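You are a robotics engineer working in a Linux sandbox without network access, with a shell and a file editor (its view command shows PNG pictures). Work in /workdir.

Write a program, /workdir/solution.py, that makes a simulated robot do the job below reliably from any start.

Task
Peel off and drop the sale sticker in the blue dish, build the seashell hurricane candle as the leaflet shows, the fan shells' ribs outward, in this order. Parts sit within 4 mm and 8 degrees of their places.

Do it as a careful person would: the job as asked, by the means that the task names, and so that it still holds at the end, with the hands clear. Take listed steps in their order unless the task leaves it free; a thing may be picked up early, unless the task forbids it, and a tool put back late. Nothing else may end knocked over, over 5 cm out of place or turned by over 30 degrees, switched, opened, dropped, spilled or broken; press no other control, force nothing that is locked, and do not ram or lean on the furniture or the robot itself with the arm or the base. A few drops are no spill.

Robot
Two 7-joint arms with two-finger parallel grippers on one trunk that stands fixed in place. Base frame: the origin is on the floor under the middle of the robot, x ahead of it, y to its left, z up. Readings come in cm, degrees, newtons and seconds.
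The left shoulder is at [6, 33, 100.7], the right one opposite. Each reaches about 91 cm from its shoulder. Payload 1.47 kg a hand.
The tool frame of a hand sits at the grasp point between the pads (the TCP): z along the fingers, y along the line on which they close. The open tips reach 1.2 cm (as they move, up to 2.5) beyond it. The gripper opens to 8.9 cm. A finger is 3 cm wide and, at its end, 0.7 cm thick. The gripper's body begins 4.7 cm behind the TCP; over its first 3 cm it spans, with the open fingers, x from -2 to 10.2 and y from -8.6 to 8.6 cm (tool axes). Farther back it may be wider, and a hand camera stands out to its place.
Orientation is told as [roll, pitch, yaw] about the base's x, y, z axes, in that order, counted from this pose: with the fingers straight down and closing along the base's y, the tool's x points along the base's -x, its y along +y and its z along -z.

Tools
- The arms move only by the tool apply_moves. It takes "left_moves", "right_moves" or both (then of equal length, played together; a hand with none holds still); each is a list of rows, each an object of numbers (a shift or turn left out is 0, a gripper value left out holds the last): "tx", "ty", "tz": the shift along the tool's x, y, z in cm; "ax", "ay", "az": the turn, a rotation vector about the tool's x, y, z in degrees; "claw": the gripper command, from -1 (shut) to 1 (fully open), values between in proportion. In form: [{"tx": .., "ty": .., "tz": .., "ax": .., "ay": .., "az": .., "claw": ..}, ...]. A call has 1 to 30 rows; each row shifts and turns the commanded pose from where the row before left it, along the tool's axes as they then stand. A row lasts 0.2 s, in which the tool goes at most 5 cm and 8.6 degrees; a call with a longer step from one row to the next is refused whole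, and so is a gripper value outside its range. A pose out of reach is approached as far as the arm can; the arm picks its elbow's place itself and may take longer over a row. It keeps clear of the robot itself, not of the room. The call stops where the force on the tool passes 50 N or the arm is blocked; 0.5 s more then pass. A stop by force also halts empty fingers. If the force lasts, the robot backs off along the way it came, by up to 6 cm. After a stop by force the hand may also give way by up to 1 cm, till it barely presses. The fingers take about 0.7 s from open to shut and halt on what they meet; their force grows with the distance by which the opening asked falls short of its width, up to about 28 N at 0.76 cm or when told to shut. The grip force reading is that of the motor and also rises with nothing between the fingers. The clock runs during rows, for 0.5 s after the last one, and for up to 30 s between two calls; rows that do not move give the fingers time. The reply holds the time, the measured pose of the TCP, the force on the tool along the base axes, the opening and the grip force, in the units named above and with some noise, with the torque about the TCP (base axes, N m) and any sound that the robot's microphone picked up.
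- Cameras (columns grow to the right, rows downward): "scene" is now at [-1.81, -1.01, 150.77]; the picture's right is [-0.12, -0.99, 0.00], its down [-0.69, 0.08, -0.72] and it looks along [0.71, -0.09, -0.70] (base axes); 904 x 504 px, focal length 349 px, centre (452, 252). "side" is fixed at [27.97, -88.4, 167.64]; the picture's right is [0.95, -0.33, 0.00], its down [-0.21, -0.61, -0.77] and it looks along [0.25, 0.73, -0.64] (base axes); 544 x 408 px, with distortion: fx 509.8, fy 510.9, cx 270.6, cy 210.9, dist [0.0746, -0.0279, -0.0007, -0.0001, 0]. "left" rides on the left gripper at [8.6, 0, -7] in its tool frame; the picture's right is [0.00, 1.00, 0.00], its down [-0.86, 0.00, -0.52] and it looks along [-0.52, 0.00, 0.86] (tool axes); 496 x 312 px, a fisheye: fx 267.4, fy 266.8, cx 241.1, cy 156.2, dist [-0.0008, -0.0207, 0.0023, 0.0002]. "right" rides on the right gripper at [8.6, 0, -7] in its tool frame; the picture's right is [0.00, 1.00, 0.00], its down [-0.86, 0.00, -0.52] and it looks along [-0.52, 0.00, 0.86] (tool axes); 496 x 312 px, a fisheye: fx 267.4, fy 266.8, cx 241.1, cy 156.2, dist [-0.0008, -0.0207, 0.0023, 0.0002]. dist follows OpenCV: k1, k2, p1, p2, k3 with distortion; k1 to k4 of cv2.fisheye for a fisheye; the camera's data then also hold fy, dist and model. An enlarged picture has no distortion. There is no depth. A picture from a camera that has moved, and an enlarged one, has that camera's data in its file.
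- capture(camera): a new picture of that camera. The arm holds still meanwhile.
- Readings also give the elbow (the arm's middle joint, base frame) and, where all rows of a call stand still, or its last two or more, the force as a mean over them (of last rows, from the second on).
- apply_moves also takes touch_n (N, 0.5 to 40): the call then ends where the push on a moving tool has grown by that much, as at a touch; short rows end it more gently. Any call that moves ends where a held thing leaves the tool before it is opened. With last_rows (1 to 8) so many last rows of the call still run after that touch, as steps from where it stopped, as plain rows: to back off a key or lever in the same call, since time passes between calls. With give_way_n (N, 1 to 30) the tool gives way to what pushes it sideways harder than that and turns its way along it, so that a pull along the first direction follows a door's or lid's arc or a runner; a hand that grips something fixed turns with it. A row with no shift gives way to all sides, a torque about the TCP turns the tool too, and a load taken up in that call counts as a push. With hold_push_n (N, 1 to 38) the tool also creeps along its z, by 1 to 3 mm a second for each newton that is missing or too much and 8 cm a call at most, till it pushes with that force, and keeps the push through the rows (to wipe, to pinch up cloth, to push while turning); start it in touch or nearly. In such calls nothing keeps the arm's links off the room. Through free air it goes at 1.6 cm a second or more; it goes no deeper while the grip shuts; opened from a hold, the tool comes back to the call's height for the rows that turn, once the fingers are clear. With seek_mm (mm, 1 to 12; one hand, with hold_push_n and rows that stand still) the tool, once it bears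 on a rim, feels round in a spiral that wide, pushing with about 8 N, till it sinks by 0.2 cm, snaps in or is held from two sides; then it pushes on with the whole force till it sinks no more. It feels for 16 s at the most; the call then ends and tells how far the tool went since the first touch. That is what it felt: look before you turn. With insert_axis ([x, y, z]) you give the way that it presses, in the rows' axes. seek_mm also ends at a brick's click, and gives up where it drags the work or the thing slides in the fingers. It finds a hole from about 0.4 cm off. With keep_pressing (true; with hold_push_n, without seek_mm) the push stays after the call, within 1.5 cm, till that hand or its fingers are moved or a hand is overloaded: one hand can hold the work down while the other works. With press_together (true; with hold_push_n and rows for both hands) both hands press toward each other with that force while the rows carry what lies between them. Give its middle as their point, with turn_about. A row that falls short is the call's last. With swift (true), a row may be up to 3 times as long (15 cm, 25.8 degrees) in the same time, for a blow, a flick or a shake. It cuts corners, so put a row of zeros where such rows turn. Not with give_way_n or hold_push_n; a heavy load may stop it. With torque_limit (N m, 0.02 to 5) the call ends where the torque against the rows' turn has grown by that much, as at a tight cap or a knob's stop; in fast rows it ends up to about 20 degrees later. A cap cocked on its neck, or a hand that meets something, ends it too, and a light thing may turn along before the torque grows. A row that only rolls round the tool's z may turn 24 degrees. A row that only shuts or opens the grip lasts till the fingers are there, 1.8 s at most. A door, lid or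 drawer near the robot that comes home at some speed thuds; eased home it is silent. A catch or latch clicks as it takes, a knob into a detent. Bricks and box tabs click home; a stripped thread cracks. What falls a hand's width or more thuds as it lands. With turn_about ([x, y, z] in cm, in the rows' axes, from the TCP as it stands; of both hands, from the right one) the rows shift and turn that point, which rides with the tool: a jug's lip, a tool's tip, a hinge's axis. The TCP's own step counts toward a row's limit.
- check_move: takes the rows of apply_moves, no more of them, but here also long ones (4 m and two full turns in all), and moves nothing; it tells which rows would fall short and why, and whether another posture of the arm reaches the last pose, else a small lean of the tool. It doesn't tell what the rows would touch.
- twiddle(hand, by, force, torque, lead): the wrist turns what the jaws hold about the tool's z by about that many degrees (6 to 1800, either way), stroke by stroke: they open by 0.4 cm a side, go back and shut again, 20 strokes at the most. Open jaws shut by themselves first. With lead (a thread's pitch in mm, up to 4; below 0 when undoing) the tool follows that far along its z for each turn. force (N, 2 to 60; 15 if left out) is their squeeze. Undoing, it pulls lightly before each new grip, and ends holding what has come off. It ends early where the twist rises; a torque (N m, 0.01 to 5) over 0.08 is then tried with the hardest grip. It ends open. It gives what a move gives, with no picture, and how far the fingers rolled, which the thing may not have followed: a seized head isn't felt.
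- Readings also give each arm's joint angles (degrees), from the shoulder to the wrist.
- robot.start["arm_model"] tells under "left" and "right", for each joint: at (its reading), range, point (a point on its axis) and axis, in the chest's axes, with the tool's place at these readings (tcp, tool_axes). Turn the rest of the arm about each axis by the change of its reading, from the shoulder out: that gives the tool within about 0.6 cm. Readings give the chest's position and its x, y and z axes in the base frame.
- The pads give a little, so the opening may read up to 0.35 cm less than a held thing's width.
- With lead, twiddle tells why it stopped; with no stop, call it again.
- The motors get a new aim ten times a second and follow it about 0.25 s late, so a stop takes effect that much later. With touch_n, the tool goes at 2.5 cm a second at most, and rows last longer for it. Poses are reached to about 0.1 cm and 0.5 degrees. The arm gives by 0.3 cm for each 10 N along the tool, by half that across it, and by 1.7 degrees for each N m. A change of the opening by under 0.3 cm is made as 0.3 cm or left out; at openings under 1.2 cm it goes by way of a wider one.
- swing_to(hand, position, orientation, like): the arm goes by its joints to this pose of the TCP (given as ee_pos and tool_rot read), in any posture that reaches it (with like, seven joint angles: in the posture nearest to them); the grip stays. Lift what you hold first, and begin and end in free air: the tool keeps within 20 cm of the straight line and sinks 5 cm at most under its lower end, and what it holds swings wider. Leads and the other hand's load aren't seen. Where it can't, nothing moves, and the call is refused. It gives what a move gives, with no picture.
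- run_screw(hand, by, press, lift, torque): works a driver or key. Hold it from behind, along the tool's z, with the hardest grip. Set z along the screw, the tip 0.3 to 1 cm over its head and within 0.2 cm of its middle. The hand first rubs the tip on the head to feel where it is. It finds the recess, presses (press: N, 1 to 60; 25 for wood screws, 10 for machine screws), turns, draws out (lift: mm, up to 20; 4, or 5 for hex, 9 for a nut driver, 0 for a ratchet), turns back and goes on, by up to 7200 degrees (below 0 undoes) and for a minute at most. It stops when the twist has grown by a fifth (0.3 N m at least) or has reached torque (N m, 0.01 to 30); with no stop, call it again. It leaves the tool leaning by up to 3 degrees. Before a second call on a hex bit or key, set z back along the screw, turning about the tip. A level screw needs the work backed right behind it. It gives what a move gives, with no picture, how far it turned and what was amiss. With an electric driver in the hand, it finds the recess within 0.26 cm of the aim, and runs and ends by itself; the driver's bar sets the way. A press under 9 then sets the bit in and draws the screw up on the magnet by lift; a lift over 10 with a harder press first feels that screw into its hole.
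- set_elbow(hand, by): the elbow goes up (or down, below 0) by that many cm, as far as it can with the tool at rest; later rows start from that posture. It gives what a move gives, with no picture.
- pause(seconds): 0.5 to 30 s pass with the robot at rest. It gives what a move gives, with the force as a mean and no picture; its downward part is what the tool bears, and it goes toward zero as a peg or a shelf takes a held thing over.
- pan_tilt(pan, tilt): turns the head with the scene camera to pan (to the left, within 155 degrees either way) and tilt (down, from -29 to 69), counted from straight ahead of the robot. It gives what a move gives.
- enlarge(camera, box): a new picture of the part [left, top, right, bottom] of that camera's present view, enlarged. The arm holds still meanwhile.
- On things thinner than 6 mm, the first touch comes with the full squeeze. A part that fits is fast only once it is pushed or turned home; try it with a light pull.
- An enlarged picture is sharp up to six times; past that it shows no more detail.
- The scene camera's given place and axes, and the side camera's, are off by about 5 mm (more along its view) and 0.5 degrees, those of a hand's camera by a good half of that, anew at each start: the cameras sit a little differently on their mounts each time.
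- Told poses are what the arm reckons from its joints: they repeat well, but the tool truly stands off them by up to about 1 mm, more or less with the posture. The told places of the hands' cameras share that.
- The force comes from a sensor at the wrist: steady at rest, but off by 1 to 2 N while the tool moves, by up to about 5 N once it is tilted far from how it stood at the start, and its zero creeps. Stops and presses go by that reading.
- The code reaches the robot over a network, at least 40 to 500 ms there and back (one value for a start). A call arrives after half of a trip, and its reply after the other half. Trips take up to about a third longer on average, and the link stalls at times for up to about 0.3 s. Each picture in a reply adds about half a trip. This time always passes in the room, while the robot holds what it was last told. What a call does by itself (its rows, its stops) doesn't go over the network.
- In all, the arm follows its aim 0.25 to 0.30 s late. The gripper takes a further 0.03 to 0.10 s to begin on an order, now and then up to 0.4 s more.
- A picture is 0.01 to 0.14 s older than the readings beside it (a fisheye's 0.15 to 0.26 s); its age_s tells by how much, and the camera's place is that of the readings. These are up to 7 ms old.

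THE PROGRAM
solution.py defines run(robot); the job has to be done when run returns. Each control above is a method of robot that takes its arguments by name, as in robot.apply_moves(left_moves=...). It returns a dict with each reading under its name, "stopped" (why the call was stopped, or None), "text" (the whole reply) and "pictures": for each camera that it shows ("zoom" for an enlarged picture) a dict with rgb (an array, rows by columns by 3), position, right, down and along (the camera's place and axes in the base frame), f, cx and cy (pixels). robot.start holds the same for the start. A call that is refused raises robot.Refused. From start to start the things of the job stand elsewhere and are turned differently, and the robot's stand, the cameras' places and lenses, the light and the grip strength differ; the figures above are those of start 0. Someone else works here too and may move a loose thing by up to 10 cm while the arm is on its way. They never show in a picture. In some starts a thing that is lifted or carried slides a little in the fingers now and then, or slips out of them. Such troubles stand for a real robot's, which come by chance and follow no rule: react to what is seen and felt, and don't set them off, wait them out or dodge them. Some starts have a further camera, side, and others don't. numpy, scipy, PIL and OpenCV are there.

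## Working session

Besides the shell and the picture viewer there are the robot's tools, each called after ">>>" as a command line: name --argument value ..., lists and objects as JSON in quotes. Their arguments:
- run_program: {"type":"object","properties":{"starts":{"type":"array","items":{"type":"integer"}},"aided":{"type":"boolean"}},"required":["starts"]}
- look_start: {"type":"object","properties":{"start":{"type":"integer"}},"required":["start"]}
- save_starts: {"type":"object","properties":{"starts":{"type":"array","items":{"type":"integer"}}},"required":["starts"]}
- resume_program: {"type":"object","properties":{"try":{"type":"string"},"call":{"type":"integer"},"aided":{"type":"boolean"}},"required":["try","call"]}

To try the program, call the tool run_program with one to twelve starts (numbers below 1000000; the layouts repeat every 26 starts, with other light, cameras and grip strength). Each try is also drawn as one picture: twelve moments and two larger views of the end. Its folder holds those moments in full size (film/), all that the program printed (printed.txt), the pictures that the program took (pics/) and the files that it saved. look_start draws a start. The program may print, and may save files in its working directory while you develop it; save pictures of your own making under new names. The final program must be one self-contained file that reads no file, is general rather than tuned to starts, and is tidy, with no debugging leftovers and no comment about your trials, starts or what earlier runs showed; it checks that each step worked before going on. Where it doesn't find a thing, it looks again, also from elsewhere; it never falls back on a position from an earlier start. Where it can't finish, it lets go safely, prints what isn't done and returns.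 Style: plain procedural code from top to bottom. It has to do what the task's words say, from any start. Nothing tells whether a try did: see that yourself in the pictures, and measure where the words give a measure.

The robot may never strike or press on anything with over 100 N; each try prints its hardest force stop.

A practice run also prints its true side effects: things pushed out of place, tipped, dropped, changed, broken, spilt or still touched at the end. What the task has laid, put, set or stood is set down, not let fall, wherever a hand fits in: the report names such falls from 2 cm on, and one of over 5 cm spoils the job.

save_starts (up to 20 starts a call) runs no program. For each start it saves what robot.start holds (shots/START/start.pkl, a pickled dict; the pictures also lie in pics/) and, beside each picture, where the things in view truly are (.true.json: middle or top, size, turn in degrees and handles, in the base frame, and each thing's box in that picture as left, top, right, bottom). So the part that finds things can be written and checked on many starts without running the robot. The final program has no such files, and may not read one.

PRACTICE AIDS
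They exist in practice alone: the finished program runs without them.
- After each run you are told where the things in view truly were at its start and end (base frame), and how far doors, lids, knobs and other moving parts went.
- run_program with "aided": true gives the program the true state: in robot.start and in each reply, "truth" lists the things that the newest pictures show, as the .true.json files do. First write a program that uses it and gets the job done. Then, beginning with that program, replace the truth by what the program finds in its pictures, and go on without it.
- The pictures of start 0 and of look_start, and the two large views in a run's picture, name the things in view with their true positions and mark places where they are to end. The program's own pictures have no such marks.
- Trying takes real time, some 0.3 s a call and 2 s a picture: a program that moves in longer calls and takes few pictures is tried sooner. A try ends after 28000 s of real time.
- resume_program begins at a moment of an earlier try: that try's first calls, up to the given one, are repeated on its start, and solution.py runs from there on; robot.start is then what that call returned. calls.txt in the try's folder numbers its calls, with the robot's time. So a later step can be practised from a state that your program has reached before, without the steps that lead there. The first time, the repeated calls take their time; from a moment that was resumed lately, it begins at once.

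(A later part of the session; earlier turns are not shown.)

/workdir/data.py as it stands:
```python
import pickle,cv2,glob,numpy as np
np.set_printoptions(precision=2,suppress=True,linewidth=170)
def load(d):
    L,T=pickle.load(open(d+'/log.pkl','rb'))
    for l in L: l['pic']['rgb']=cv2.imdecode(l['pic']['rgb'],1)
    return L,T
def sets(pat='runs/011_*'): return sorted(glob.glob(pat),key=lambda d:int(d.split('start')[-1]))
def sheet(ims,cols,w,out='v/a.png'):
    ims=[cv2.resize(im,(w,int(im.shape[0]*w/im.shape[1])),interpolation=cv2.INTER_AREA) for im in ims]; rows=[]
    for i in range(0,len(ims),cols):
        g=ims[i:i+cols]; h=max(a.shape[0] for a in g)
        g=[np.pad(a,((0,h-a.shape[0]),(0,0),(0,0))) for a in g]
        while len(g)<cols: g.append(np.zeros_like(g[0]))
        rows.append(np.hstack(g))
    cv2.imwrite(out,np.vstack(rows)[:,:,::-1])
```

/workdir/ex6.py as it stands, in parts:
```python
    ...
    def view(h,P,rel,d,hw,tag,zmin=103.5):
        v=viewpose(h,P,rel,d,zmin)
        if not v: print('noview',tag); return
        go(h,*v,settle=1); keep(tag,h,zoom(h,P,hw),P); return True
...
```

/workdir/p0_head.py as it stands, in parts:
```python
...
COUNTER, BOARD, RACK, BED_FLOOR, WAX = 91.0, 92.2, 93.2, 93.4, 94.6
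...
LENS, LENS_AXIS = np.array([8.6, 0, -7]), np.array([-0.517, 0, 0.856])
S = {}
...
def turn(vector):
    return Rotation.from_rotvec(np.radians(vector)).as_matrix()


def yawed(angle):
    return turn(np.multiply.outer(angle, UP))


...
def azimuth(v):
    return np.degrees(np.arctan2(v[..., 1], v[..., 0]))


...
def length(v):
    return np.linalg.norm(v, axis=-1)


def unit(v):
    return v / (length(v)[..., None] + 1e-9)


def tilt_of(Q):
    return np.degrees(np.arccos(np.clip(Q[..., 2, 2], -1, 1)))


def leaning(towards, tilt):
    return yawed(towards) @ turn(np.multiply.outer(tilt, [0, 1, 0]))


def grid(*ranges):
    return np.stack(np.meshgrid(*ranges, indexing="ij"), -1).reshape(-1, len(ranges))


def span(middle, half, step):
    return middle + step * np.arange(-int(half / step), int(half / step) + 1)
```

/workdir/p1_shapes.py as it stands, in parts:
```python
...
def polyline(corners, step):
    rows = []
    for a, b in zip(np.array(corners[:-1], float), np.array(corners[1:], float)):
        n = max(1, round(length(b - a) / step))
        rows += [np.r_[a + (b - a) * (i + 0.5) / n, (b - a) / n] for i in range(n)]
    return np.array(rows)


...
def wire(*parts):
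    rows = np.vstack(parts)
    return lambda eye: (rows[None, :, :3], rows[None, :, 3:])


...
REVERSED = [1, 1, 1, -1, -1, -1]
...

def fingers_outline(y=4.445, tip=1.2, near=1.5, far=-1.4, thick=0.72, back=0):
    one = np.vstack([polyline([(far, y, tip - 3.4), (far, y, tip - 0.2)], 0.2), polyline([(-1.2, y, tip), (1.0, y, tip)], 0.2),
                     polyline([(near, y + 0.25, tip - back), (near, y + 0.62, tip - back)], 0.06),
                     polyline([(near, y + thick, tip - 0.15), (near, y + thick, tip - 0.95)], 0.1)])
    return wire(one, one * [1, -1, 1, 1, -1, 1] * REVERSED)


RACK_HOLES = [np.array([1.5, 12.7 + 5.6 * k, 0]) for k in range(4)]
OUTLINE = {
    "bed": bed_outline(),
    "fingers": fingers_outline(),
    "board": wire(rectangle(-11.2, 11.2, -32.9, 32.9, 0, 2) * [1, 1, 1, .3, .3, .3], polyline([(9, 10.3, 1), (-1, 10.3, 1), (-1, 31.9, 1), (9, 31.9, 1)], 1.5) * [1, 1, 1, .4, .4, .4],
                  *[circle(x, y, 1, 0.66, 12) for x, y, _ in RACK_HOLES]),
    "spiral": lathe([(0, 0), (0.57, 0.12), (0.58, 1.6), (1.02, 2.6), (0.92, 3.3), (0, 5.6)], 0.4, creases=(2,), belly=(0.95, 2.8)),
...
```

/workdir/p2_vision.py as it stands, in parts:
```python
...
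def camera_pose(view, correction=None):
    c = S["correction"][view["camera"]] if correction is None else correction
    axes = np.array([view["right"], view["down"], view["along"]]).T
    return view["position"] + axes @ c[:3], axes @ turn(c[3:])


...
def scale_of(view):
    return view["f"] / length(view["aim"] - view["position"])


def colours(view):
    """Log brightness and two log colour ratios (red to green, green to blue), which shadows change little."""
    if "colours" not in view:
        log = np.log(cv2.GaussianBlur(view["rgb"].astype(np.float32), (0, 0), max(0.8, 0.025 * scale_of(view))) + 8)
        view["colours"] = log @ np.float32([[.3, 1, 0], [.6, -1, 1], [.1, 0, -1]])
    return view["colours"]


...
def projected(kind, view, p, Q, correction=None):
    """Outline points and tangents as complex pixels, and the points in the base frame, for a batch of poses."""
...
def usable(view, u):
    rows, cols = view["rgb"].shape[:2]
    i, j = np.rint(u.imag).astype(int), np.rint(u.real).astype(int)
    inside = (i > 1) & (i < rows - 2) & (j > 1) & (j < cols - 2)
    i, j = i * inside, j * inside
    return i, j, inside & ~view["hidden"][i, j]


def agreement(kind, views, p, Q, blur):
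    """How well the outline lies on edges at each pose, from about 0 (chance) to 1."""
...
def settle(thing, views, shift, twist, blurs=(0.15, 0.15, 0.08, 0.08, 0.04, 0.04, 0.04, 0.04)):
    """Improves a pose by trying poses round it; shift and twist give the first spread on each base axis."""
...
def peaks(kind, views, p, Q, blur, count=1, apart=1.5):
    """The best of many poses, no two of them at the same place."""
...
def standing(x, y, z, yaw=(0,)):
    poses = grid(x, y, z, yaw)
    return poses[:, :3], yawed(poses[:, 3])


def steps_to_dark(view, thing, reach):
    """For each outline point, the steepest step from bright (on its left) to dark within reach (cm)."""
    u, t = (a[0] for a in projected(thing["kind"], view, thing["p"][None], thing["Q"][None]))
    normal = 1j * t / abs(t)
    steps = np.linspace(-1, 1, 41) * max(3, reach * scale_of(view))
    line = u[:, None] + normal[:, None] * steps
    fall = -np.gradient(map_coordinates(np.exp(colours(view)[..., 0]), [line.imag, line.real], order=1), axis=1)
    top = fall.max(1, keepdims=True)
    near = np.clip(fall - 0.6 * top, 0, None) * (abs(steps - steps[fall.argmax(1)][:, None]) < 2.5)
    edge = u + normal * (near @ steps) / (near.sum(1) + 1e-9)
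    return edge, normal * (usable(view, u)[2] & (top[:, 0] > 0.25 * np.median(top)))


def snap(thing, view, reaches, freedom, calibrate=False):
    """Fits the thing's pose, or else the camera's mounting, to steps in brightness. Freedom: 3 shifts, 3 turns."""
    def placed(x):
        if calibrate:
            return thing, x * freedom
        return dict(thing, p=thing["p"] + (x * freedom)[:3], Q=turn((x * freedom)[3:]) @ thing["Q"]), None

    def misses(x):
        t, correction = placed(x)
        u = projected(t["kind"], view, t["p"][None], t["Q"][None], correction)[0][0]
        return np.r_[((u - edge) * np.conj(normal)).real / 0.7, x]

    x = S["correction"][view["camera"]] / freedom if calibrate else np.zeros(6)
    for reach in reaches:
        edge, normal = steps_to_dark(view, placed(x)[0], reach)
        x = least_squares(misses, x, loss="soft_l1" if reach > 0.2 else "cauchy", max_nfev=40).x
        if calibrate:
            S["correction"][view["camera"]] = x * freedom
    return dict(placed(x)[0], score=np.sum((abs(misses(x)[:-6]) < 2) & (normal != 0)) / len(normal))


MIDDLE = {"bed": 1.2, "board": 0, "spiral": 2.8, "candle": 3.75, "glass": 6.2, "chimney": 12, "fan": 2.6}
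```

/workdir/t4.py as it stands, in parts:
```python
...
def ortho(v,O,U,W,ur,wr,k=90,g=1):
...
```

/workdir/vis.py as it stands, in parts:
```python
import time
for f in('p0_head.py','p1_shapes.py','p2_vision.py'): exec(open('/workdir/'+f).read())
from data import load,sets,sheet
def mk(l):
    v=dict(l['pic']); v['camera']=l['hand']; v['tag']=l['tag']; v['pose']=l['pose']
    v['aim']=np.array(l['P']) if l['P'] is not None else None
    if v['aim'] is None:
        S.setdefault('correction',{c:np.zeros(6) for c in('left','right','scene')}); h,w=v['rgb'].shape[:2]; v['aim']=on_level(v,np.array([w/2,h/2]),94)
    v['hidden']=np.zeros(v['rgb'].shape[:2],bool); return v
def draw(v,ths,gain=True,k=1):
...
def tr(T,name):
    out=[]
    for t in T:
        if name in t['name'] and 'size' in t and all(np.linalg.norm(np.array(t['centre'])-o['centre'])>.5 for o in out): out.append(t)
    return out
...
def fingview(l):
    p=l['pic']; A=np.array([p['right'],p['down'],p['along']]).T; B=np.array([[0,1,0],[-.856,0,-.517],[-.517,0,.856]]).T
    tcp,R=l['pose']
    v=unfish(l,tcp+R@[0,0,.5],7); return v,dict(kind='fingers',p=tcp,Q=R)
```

```bash
cd /workdir; cat > t6.py <<'E'
from vis import *
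S['correction']={c:np.zeros(6) for c in('left','right','scene')}
for d in sets('runs/015*')[:2]:
    L,T=load(d)
    for l in L:
        if l['tag']=='fing':
            p=l['pic']; tcp,R=l['pose']; A=np.array([p['right'],p['down'],p['along']]).T
            print(l['hand'],R.T@(p['position']-tcp),p['position']-tcp-R@LENS,np.degrees(Rotation.from_matrix(R.T@A).as_rotvec()))
v=mk(l); cv2.imwrite('v/a.png',draw(v,[dict(kind='fingers',p=tcp,Q=R)],k=2)[250:800,:,::-1])
E
python3 t6.py
```

```text
right [ 8.6   0.03 -7.04] [0.01 0.03 0.04] [-24.42 -24.28  87.64]
right [ 8.58 -0.04 -7.03] [0.04 0.   0.04] [-24.43 -24.43  87.63]
right [ 8.64  0.05 -7.01] [0.04 0.05 0.01] [-24.32 -24.39  87.7 ]
left [ 8.61  0.06 -6.9 ] [ 0.06  0.01 -0.1 ] [-24.41 -24.39  87.64]
left [ 8.58 -0.   -6.94] [ 0.02 -0.   -0.06] [-24.46 -24.35  87.7 ]
left [ 8.65  0.03 -6.92] [ 0.06  0.01 -0.08] [-24.37 -24.41  87.66]
right [ 8.63  0.08 -7.02] [-0.02  0.09  0.02] [-24.41 -24.33  87.56]
right [ 8.61  0.02 -7.02] [-0.02 -0.01  0.02] [-24.5  -24.47  87.59]
right [ 8.67  0.01 -7.05] [-0.01  0.07  0.05] [-24.4  -24.33  87.62]
left [ 8.66  0.09 -6.9 ] [ 0.08  0.07 -0.09] [-24.36 -24.35  87.6 ]
left [ 8.56  0.09 -6.9 ] [ 0.02  0.1  -0.1 ] [-24.5  -24.37  87.59]
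left [ 8.71 -0.01 -6.89] [ 0.09  0.07 -0.11] [-24.31 -24.43  87.54]
```

View /workdir/v/a.png

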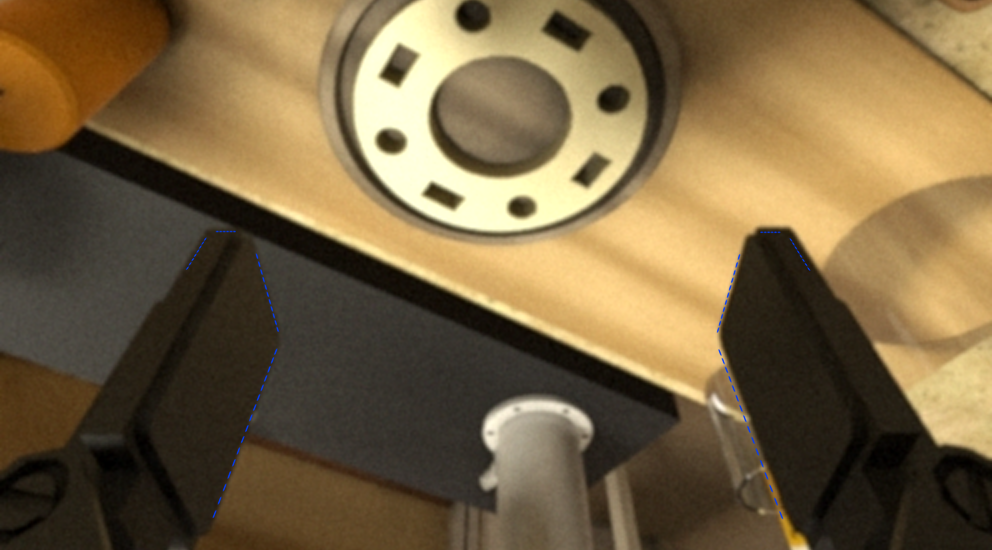

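```bash
cd /workdir; python3 - <<'E'
s=open('p2_vision.py').read()
a=s.index('def steps_to_dark'); b=s.index('MIDDLE = {')
s=s[:a]+'''def steps_to_dark(view, thing, reach):
    """For each outline point, the steepest step from bright (on its left) to dark within reach (cm)."""
    u, t = (a[0] for a in projected(thing["kind"], view, thing["p"][None], thing["Q"][None]))
    normal = 1j * t / abs(t)
    steps = np.linspace(-1, 1, 41) * max(4, reach * scale_of(view))
    line = u[:, None] + normal[:, None] * steps
    bright = map_coordinates(np.exp(colours(view)[..., 0]), [line.imag, line.real], order=1) + 1
    fall = -np.gradient(bright, axis=1)
    chosen = (fall / bright if thing["kind"] == "fingers" else fall).argmax(1)
    fall *= abs(steps - steps[chosen][:, None]) < 3.5
    top = fall.max(1, keepdims=True)
    near = np.clip(fall - 0.6 * top, 0, None)
    edge = u + normal * (near @ steps) / (near.sum(1) + 1e-9)
    return edge, normal * (usable(view, u)[2] & (top[:, 0] > 0.25 * np.median(top)))


def snap(thing, view, reaches, freedom, calibrate=False):
    """Fits the thing's pose, or else the camera's mounting, to steps in brightness. Freedom: 3 shifts, 3 turns."""
    def placed(x):
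        if calibrate:
            return thing, x * freedom
        return dict(thing, p=thing["p"] + (x * freedom)[:3], Q=turn((x * freedom)[3:]) @ thing["Q"]), None

    def gaps(x):
        t, correction = placed(x)
        return ((projected(t["kind"], view, t["p"][None], t["Q"][None], correction)[0][0] - edge) * np.conj(normal)).real

    x = S["correction"][view["camera"]] / freedom if calibrate else np.zeros(6)
    for reach in reaches:
        edge, normal = steps_to_dark(view, placed(x)[0], reach)
        for _ in range(4):
            weight = 1 / np.hypot(1, gaps(x) / (0.15 * reach * scale_of(view) + 0.3))
            x = least_squares(lambda x: np.r_[gaps(x) * weight, x], x, max_nfev=3).x
        if calibrate:
            S["correction"][view["camera"]] = x * freedom
    return dict(placed(x)[0], score=np.mean((abs(gaps(x)) < 1.5) & (normal != 0)))


'''+s[b:]
open('p2_vision.py','w').write(s)
E
cat > t6.py <<'E'
from vis import *
S['correction']={c:np.zeros(6) for c in('left','right','scene')}
B=np.array([[0,1,0],[-.856,0,-.517],[-.517,0,.856]]); B=unit(B)
def own(l):
    v=mk(l); p,R=l['pose']; v['position']=p+R@LENS; v['right'],v['down'],v['along']=B@R.T; return v
F=[]
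for d in sets('runs/015*'):
    L,T=load(d)
    for h in('left','right'): F.append((h,[(own(l),dict(kind='fingers',p=l['pose'][0],Q=l['pose'][1])) for l in L if l['tag']=='fing' and l['hand']==h],[l for l in L if l['tag']=='bed' and l['hand']==h],tr(T,'wax bed')[0]))
g=np.array([4.445,1.2,1.5,-1.4,.72,0]); C=np.zeros((len(F),6)); fr=np.array([.2]*3+[.3]*3)
for it in range(3):
    OUTLINE['fingers']=fingers_outline(*g); E=[]
    for k,(h,vs,_,_) in enumerate(F):
        o=[]
        for v,t in vs:
            S['correction'][h]=np.zeros(6); r=snap(t,v,(.5,.3,.15,.1),fr,True); C[k]=S['correction'][h]; E.append((k,v,t,*steps_to_dark(v,t,.1))); o+=[C[k].copy(),round(r['score'],2)]
        if it==2: print(k,*o)
    def res(x):
        OUTLINE['fingers']=fingers_outline(*x[:6]); c=x[6:].reshape(-1,6)
        return np.concatenate([((projected('fingers',v,t['p'][None],t['Q'][None],c[k])[0][0]-e)*np.conj(n)).real/.7 for k,v,t,e,n in E]+[(c/fr).ravel(),[(x[0]-4.44)/.002]])
    x=least_squares(res,np.r_[g,C.ravel()],loss='soft_l1',max_nfev=10,x_scale='jac').x; g=x[:6]; print(g.round(3)*10,x[6:].reshape(-1,6).mean(0),x[6:].reshape(-1,6).std(0),np.median(abs(res(x))))
for k,(h,vs,bl,t) in enumerate(F):
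    S['correction'][h]=x[6:].reshape(-1,6)[k]; b0=dict(kind='bed',p=np.array(t['centre']),Q=yawed(t['yaw']))
    for f in(own,mk):
        r=[snap(b0,f(l),(.5,.3,.1),np.array([1,1,1,0,0,3])) for l in bl]
        print(k,h,f.__name__,*[np.r_[b['p']-b0['p'],azimuth(b['Q'][:,0])-t['yaw'],b['score']] for b in r])
E
python3 t6.py
```

```text
[ 44.4   10.15  16.63 -14.22   6.51   1.73] [-0.08 -0.   -0.02 -0.03 -0.01 -0.01] [0.12 0.11 0.2  0.29 0.15 0.17] 0.15776940547271887
[ 44.4   10.27  16.47 -14.34   6.52   1.68] [-0.07  0.   -0.    0.   -0.01 -0.01] [0.12 0.11 0.2  0.29 0.14 0.17] 0.1651093933219502
0 [-0.2  -0.11  0.09  0.11 -0.15 -0.14] 1.0 [-0.19 -0.1   0.09  0.16 -0.2  -0.14] 0.99 [-0.18 -0.12  0.12  0.11 -0.14  0.03] 0.63
1 [-0.02  0.25 -0.21 -0.15 -0.08 -0.06] 1.0 [-0.02  0.26 -0.21 -0.15 -0.09 -0.04] 0.95 [-0.02  0.25 -0.21 -0.17 -0.06 -0.04] 0.95
2 [-0.06  0.01 -0.03 -0.01  0.13  0.17] 1.0 [-0.05  0.02 -0.04  0.02  0.07  0.17] 0.96 [-0.04  0.   -0.04 -0.03 -0.    0.19] 1.0
3 [ 0.02 -0.03 -0.1  -0.01  0.01  0.15] 0.96 [ 0.04 -0.03 -0.09 -0.02 -0.07  0.16] 0.88 [ 0.03 -0.03 -0.09  0.   -0.05  0.17] 0.94
4 [ 0.05 -0.2  -0.28  0.13 -0.01 -0.23] 0.98 [ 0.05 -0.2  -0.29  0.17 -0.03 -0.25] 0.98 [ 0.03 -0.19 -0.34  0.07 -0.13 -0.55] 0.68
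5 [ 0.06 -0.    0.01 -0.13  0.05 -0.03] 1.0 [ 0.05  0.01  0.   -0.09  0.09 -0.05] 0.8 [ 0.05 -0.    0.01 -0.12  0.07 -0.02] 0.94
6 [-0.18  0.05  0.26  0.06 -0.05  0.03] 0.96 [-0.18  0.07  0.27  0.12 -0.04  0.01] 0.98 [-0.16  0.04  0.27  0.01 -0.13  0.09] 0.99
7 [-0.23  0.05  0.27 -0.05 -0.02  0.13] 0.95 [-0.23  0.05  0.27 -0.03 -0.02  0.13] 0.95 [-0.24  0.04  0.27 -0.06  0.    0.12] 1.0
[ 44.4   10.28  16.48 -14.34   6.51   1.69] [-0.07  0.   -0.    0.01 -0.01 -0.01] [0.12 0.11 0.2  0.29 0.15 0.17] 0.16202329715661054
0 left own [-0.01  0.03 -0.05 -0.07  1.  ] [-0.01 -0.01 -0.05  0.02  1.  ] [-0.    0.01 -0.05 -0.05  1.  ]
0 left mk [ 0.05  0.04 -0.15 -0.14  1.  ] [ 0.    0.01 -0.11 -0.11  1.  ] [ 0.04  0.03 -0.13 -0.14  1.  ]
1 right own [ 0.16 -0.07  0.08 -0.22  0.99] [ 0.14  0.01  0.06 -0.1   1.  ] [ 0.13 -0.09  0.06 -0.22  0.99]
1 right mk [ 0.16 -0.01  0.1  -0.27  0.99] [ 0.19  0.03  0.11 -0.17  1.  ] [ 0.14 -0.01  0.05 -0.33  0.99]
2 left own [-0.01 -0.01 -0.04 -0.46  1.  ] [-0.04 -0.09 -0.05 -0.35  1.  ] [ 0.04 -0.04 -0.04 -0.42  1.  ]
2 left mk [ 0.07  0.08 -0.15 -0.47  1.  ] [-0.01  0.03 -0.13 -0.37  1.  ] [ 0.12  0.05 -0.16 -0.38  1.  ]
3 right own [ 0.03 -0.04 -0.01 -0.37  1.  ] [ 0.03 -0.01 -0.02 -0.29  1.  ] [ 0.03 -0.03 -0.02 -0.35  1.  ]
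3 right mk [ 0.01  0.07  0.   -0.34  1.  ] [ 0.    0.01  0.03 -0.32  1.  ] [ 0.02  0.06  0.01 -0.38  1.  ]
4 left own [ 0.08  0.1  -0.08  0.07  1.  ] [-0.02  0.09 -0.07  0.14  1.  ] [ 0.16  0.03 -0.1   0.16  1.  ]
4 left mk [ 0.02  0.2  -0.17  0.02  1.  ] [-0.05  0.11 -0.13  0.12  1.  ] [ 0.14  0.11 -0.21  0.03  1.  ]
5 right own [ 0.11 -0.06  0.07 -0.45  0.99] [ 0.17  0.01  0.13 -0.29  1.  ] [ 0.09 -0.08  0.06 -0.41  0.97]
5 right mk [ 0.05 -0.07  0.15 -0.47  0.99] [ 0.12 -0.04  0.14 -0.38  1.  ] [ 0.04 -0.06  0.11 -0.5   0.97]
6 left own [-0.06 -0.09  0.02 -0.18  0.99] [-0.13 -0.09 -0.01 -0.02  1.  ] [-0.03 -0.1  -0.02 -0.18  0.98]
6 left mk [-0.03 -0.17 -0.09 -0.04  0.99] [-0.13 -0.19 -0.13  0.08  1.  ] [ 0.01 -0.25 -0.11 -0.04  0.98]
7 right own [ 0.14 -0.13  0.1  -0.08  0.99] [ 0.07  0.01  0.03 -0.    1.  ] [ 0.07 -0.17  0.08 -0.15  1.  ]
7 right mk [ 0.2  -0.16  0.12  0.02  0.99] [ 0.15 -0.11  0.08  0.04  1.  ] [ 0.14 -0.21  0.14 -0.08  1.  ]
```

```bash
cd /workdir; python3 - <<'E'
s=open('p1_shapes.py').read()
a=s.index('def fingers_outline'); b=s.index('RACK_HOLES')
s=s[:a]+'''def open_fingers_outline():
    one = np.vstack([polyline([(-1.43, 4.44, -2.37), (-1.43, 4.44, 0.83)], 0.2), polyline([(-1.2, 4.44, 1.03), (1, 4.44, 1.03)], 0.2),
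                     polyline([(1.65, 4.69, 0.86), (1.65, 5.06, 0.86)], 0.06), polyline([(1.65, 5.09, 0.88), (1.65, 5.09, 0.08)], 0.1)])
    return wire(one, one * [1, -1, 1, 1, -1, 1] * REVERSED)


'''+s[b:]
s=s.replace('"fingers": fingers_outline()','"fingers": open_fingers_outline()')
open('p1_shapes.py','w').write(s)
E
cat >> vis.py <<'E'
MOUNT=unit(np.array([[0,1,0],[-.856,0,-.517],[-.517,0,.856]]))
def own(v):
    if v['camera']!='scene':
        p,R=v['pose']; v['position']=p+R@LENS; v['right'],v['down'],v['along']=MOUNT@R.T
    return v
def prep(d):
    S['correction']={c:np.zeros(6) for c in('left','right','scene')}
    L,T=load(d); V=[own(mk(l)) for l in L if l['tag']!='fingers']; by=lambda *tags:[v for v in V if v['tag'] in tags]
    for h in('left','right'):
        v,t=fingview([l for l in L if l['tag']=='fingers' and l['hand']==h][0]); snap(t,own(v),(.5,.3,.15,.1),np.array([.2]*3+[.3]*3),True)
    t=tr(T,'wax bed')[0]; bed=snap(dict(kind='bed',p=np.array(t['centre']),Q=yawed(t['yaw'])),by('bed')[2],(.5,.3,.1),np.array([1,1,.02,0,0,3]))
    v=by('sbed')[0]; b=settle(bed,[v],[.6,.6,0],[0,0,1]); S['correction']['scene'][:3]=camera_pose(v)[1].T@(bed['p']-b['p'])
    snap(bed,v,(.3,.1),np.array([.5,.5,.7,.5,.5,.5]),True)
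    bd=peaks('board',by('sleft','sright'),*standing(span(54,10,.3),span(-5,16,.3),[BOARD],span(0,6,1.5)),.2)[0]; bd=settle(bd,by('sleft','sright'),[.3,.3,0],[0,0,.7])
    return by,T,bed,bd
E
cat > t7.py <<'E'
from vis import *
ims=[]
for d in sets():
    by,T,bed,bd=prep(d); sp=tr(T,'spiral'); t0=time.time()
    for name,views in(('scene',by('sleft')),('all',by('sleft','region'))):
        t0=time.time()
        P=peaks('spiral',views,*standing(span(bd['p'][0]+4,17,.2),span(bd['p'][1]+25,15,.2),[COUNTER,BOARD]),.08,9,1.6)
        P=[settle(p,views,[.15,.15,0],[0,0,0],(.08,.04,.04)) for p in P]
        lab=lambda p:'*' if min(length(p['p']+p['Q'][:,2]*2.8-t['centre']) for t in sp)<.5 else ''
        print(d[-2:],name,'upright',sum(t['tilt']<5 for t in sp),' '.join('%.2f%s'%(p['score'],lab(p)) for p in P),'%.1fs'%(time.time()-t0))
    for t in sp:
        c=np.array(t['centre']); close=[v for v in by('spiral') if length(v['aim']-c)<.3]
        g=grid(span(0,.3,.3),span(0,.3,.3),span(0,.3,.3),np.arange(0,360,10),[0,45,60,75,90,100]); Q=leaning(g[:,3],g[:,4])
        p=peaks('spiral',close,c+g[:,:3]-Q[:,:,2]*2.8,Q,.1)[0]; p=settle(p,close,[.15]*3,[4,4,4])
        print('    ',p['p']+p['Q'][:,2]*2.8-c,'tilt %.1f/%d az %.0f'%(tilt_of(p['Q']),t['tilt'],azimuth(p['Q'][:,2])),*['%.2f'%agreement('spiral',[v],p['p'][None],p['Q'][None],.04)[0] for v in close+by('sleft','region')])
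        if t['tilt']>5 or len(ims)<2: ims+=[draw(v,[p])[100:400,100:400] for v in close]
sheet(ims,6,300)
E
python3 t7.py
```

```text
t8 scene upright 2 0.70* 0.62 0.41 0.40 0.34 0.33 0.35 0.39 0.64* 0.5s
t8 all upright 2 0.45* 0.39* 0.26 0.25 0.19 0.17 0.18 0.21 0.17 1.5s
     [ 0.01 -0.16 -0.15] tilt 0.9/0 az -69 0.59 0.47 0.16 0.11 0.64
     [-0.06  0.03  0.1 ] tilt 43.2/45 az 177 0.51 0.32 0.47 0.24 0.26
     [-0.06 -0.06 -0.01] tilt 0.2/0 az -64 0.33 0.40 0.34 0.44 0.42
     [-0.09 -0.06 -0.08] tilt 88.8/89 az -1 0.50 0.46 0.31 0.28 0.45
t9 scene upright 3 0.70* 0.71 0.40 0.36* 0.43* 0.37 0.36 0.33 0.30 0.5s
t9 all upright 3 0.51* 0.48* 0.42* 0.24 0.28 0.25 0.21 0.28 0.22 1.6s
     [ 0.04 -0.05  0.17] tilt 0.8/0 az -78 0.65 0.60 0.58 0.41 0.32
     [ 0.  -0.1  0.1] tilt 47.5/47 az -176 0.53 0.53 0.32 0.52 0.45
     [ 0.03 -0.06  0.14] tilt 0.7/0 az -5 0.68 0.61 0.39 0.47 0.38
     [ 0.05 -0.04  0.2 ] tilt 0.7/0 az -6 0.58 0.63 0.33 0.50 0.53
11 scene upright 3 0.73 0.63* 0.62* 0.69* 0.58 0.62 0.39 0.36 0.33 0.5s
11 all upright 3 0.62* 0.53* 0.47* 0.24 0.20 0.21 0.20 0.19 0.17 1.5s
     [-0.03  0.09 -0.05] tilt 0.4/0 az -65 0.66 0.68 0.52 0.47 0.50
     [-0.    0.07 -0.07] tilt 97.7/98 az 90 0.65 0.75 0.41 0.36 0.61
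     [-0.01  0.02  0.03] tilt 0.4/0 az -32 0.65 0.67 0.54 0.29 0.62
     [0.01 0.07 0.04] tilt 0.5/0 az -21 0.69 0.68 0.60 0.75 0.50
12 scene upright 3 0.74 0.71* 0.58* 0.61 0.42 0.37 0.36 0.35 0.35 0.5s
12 all upright 3 0.59* 0.55* 0.44* 0.25 0.25 0.21 0.21 0.24 0.22 1.5s
     [ 0.02 -0.    0.07] tilt 0.6/0 az -32 0.64 0.54 0.66 0.54 0.49
     [-0.02  0.    0.2 ] tilt 93.8/94 az 3 0.58 0.46 0.35 0.43 0.42
     [0.   0.   0.24] tilt 0.0/0 az -59 0.47 0.37 0.18 0.66 0.49
     [0.01 0.01 0.04] tilt 0.4/0 az -11 0.66 0.68 0.59 0.54 0.46
13 scene upright 3 0.62 0.57* 0.63* 0.37* 0.38 0.30 0.33 0.29 0.32 0.5s
13 all upright 3 0.48* 0.51* 0.45* 0.19 0.22* 0.17 0.20 0.16 0.18 1.5s
     [0.01 0.09 0.01] tilt 66.4/65 az -5 0.74 0.74 0.52 0.67 0.66
     [0.04 0.1  0.04] tilt 0.5/0 az 144 0.63 0.64 0.35 0.36 0.53
     [-0.02  0.11  0.03] tilt 0.6/0 az -6 0.62 0.64 0.58 0.41 0.46
     [-0.01  0.09 -0.03] tilt 0.8/0 az -25 0.63 0.62 0.49 0.43 0.47
16 scene upright 3 0.72* 0.66* 0.63 0.44 0.64* 0.66 0.38 0.39 0.41 0.5s
16 all upright 3 0.48* 0.48* 0.46* 0.34 0.31 0.29 0.26 0.24 0.30 1.4s
     [-0.01 -0.13  0.19] tilt 63.2/63 az -0 0.59 0.70 0.71 0.62 0.64
     [ 0.1  -0.14 -0.15] tilt 0.5/0 az -65 0.50 0.69 0.33 0.38 0.41
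     [ 0.02 -0.06 -0.02] tilt 0.1/0 az 16 0.60 0.68 0.49 0.65 0.26
     [-0.06  0.04  0.21] tilt 0.7/0 az -153 0.64 0.63 0.53 0.38 0.39
```

```bash
cd /workdir
cat > t8.py <<'E'
from vis import *
from t4 import ortho
ims=[]
by,T,bed,bd=prep('runs/011_start11'); f=sorted(tr(T,'fan shell'),key=lambda t:t['centre'][1])
v=by('fans')[0]; print(v['position'],f[1]['centre'])
c=np.array(f[1]['centre'])-[0,0,2.2]
ims.append(ortho(by('sleft')[0],c+[.3,0,0],[0,1,0],[0,0,1],(-2.5,2.5),(0,5),100,.5))
ims.append(ortho(v,c+[.3,0,0],[0,1,0],[0,0,1],(-2.5,2.5),(0,5),100,.5))
import glob
for fn in sorted(glob.glob('runs/009_start0/pics/*zoom*.png'))[:6]:
    im=cv2.imread(fn)[:,:,::-1]
    if im.shape[1]==496: ims.append((im*(230/np.percentile(im,99))).clip(0,255).astype('uint8'))
sheet(ims[:6],3,500)
E
python3 t8.py
```

```text
[ 59.3   25.42 114.92] [66.2, 12.3, 94.4]
```

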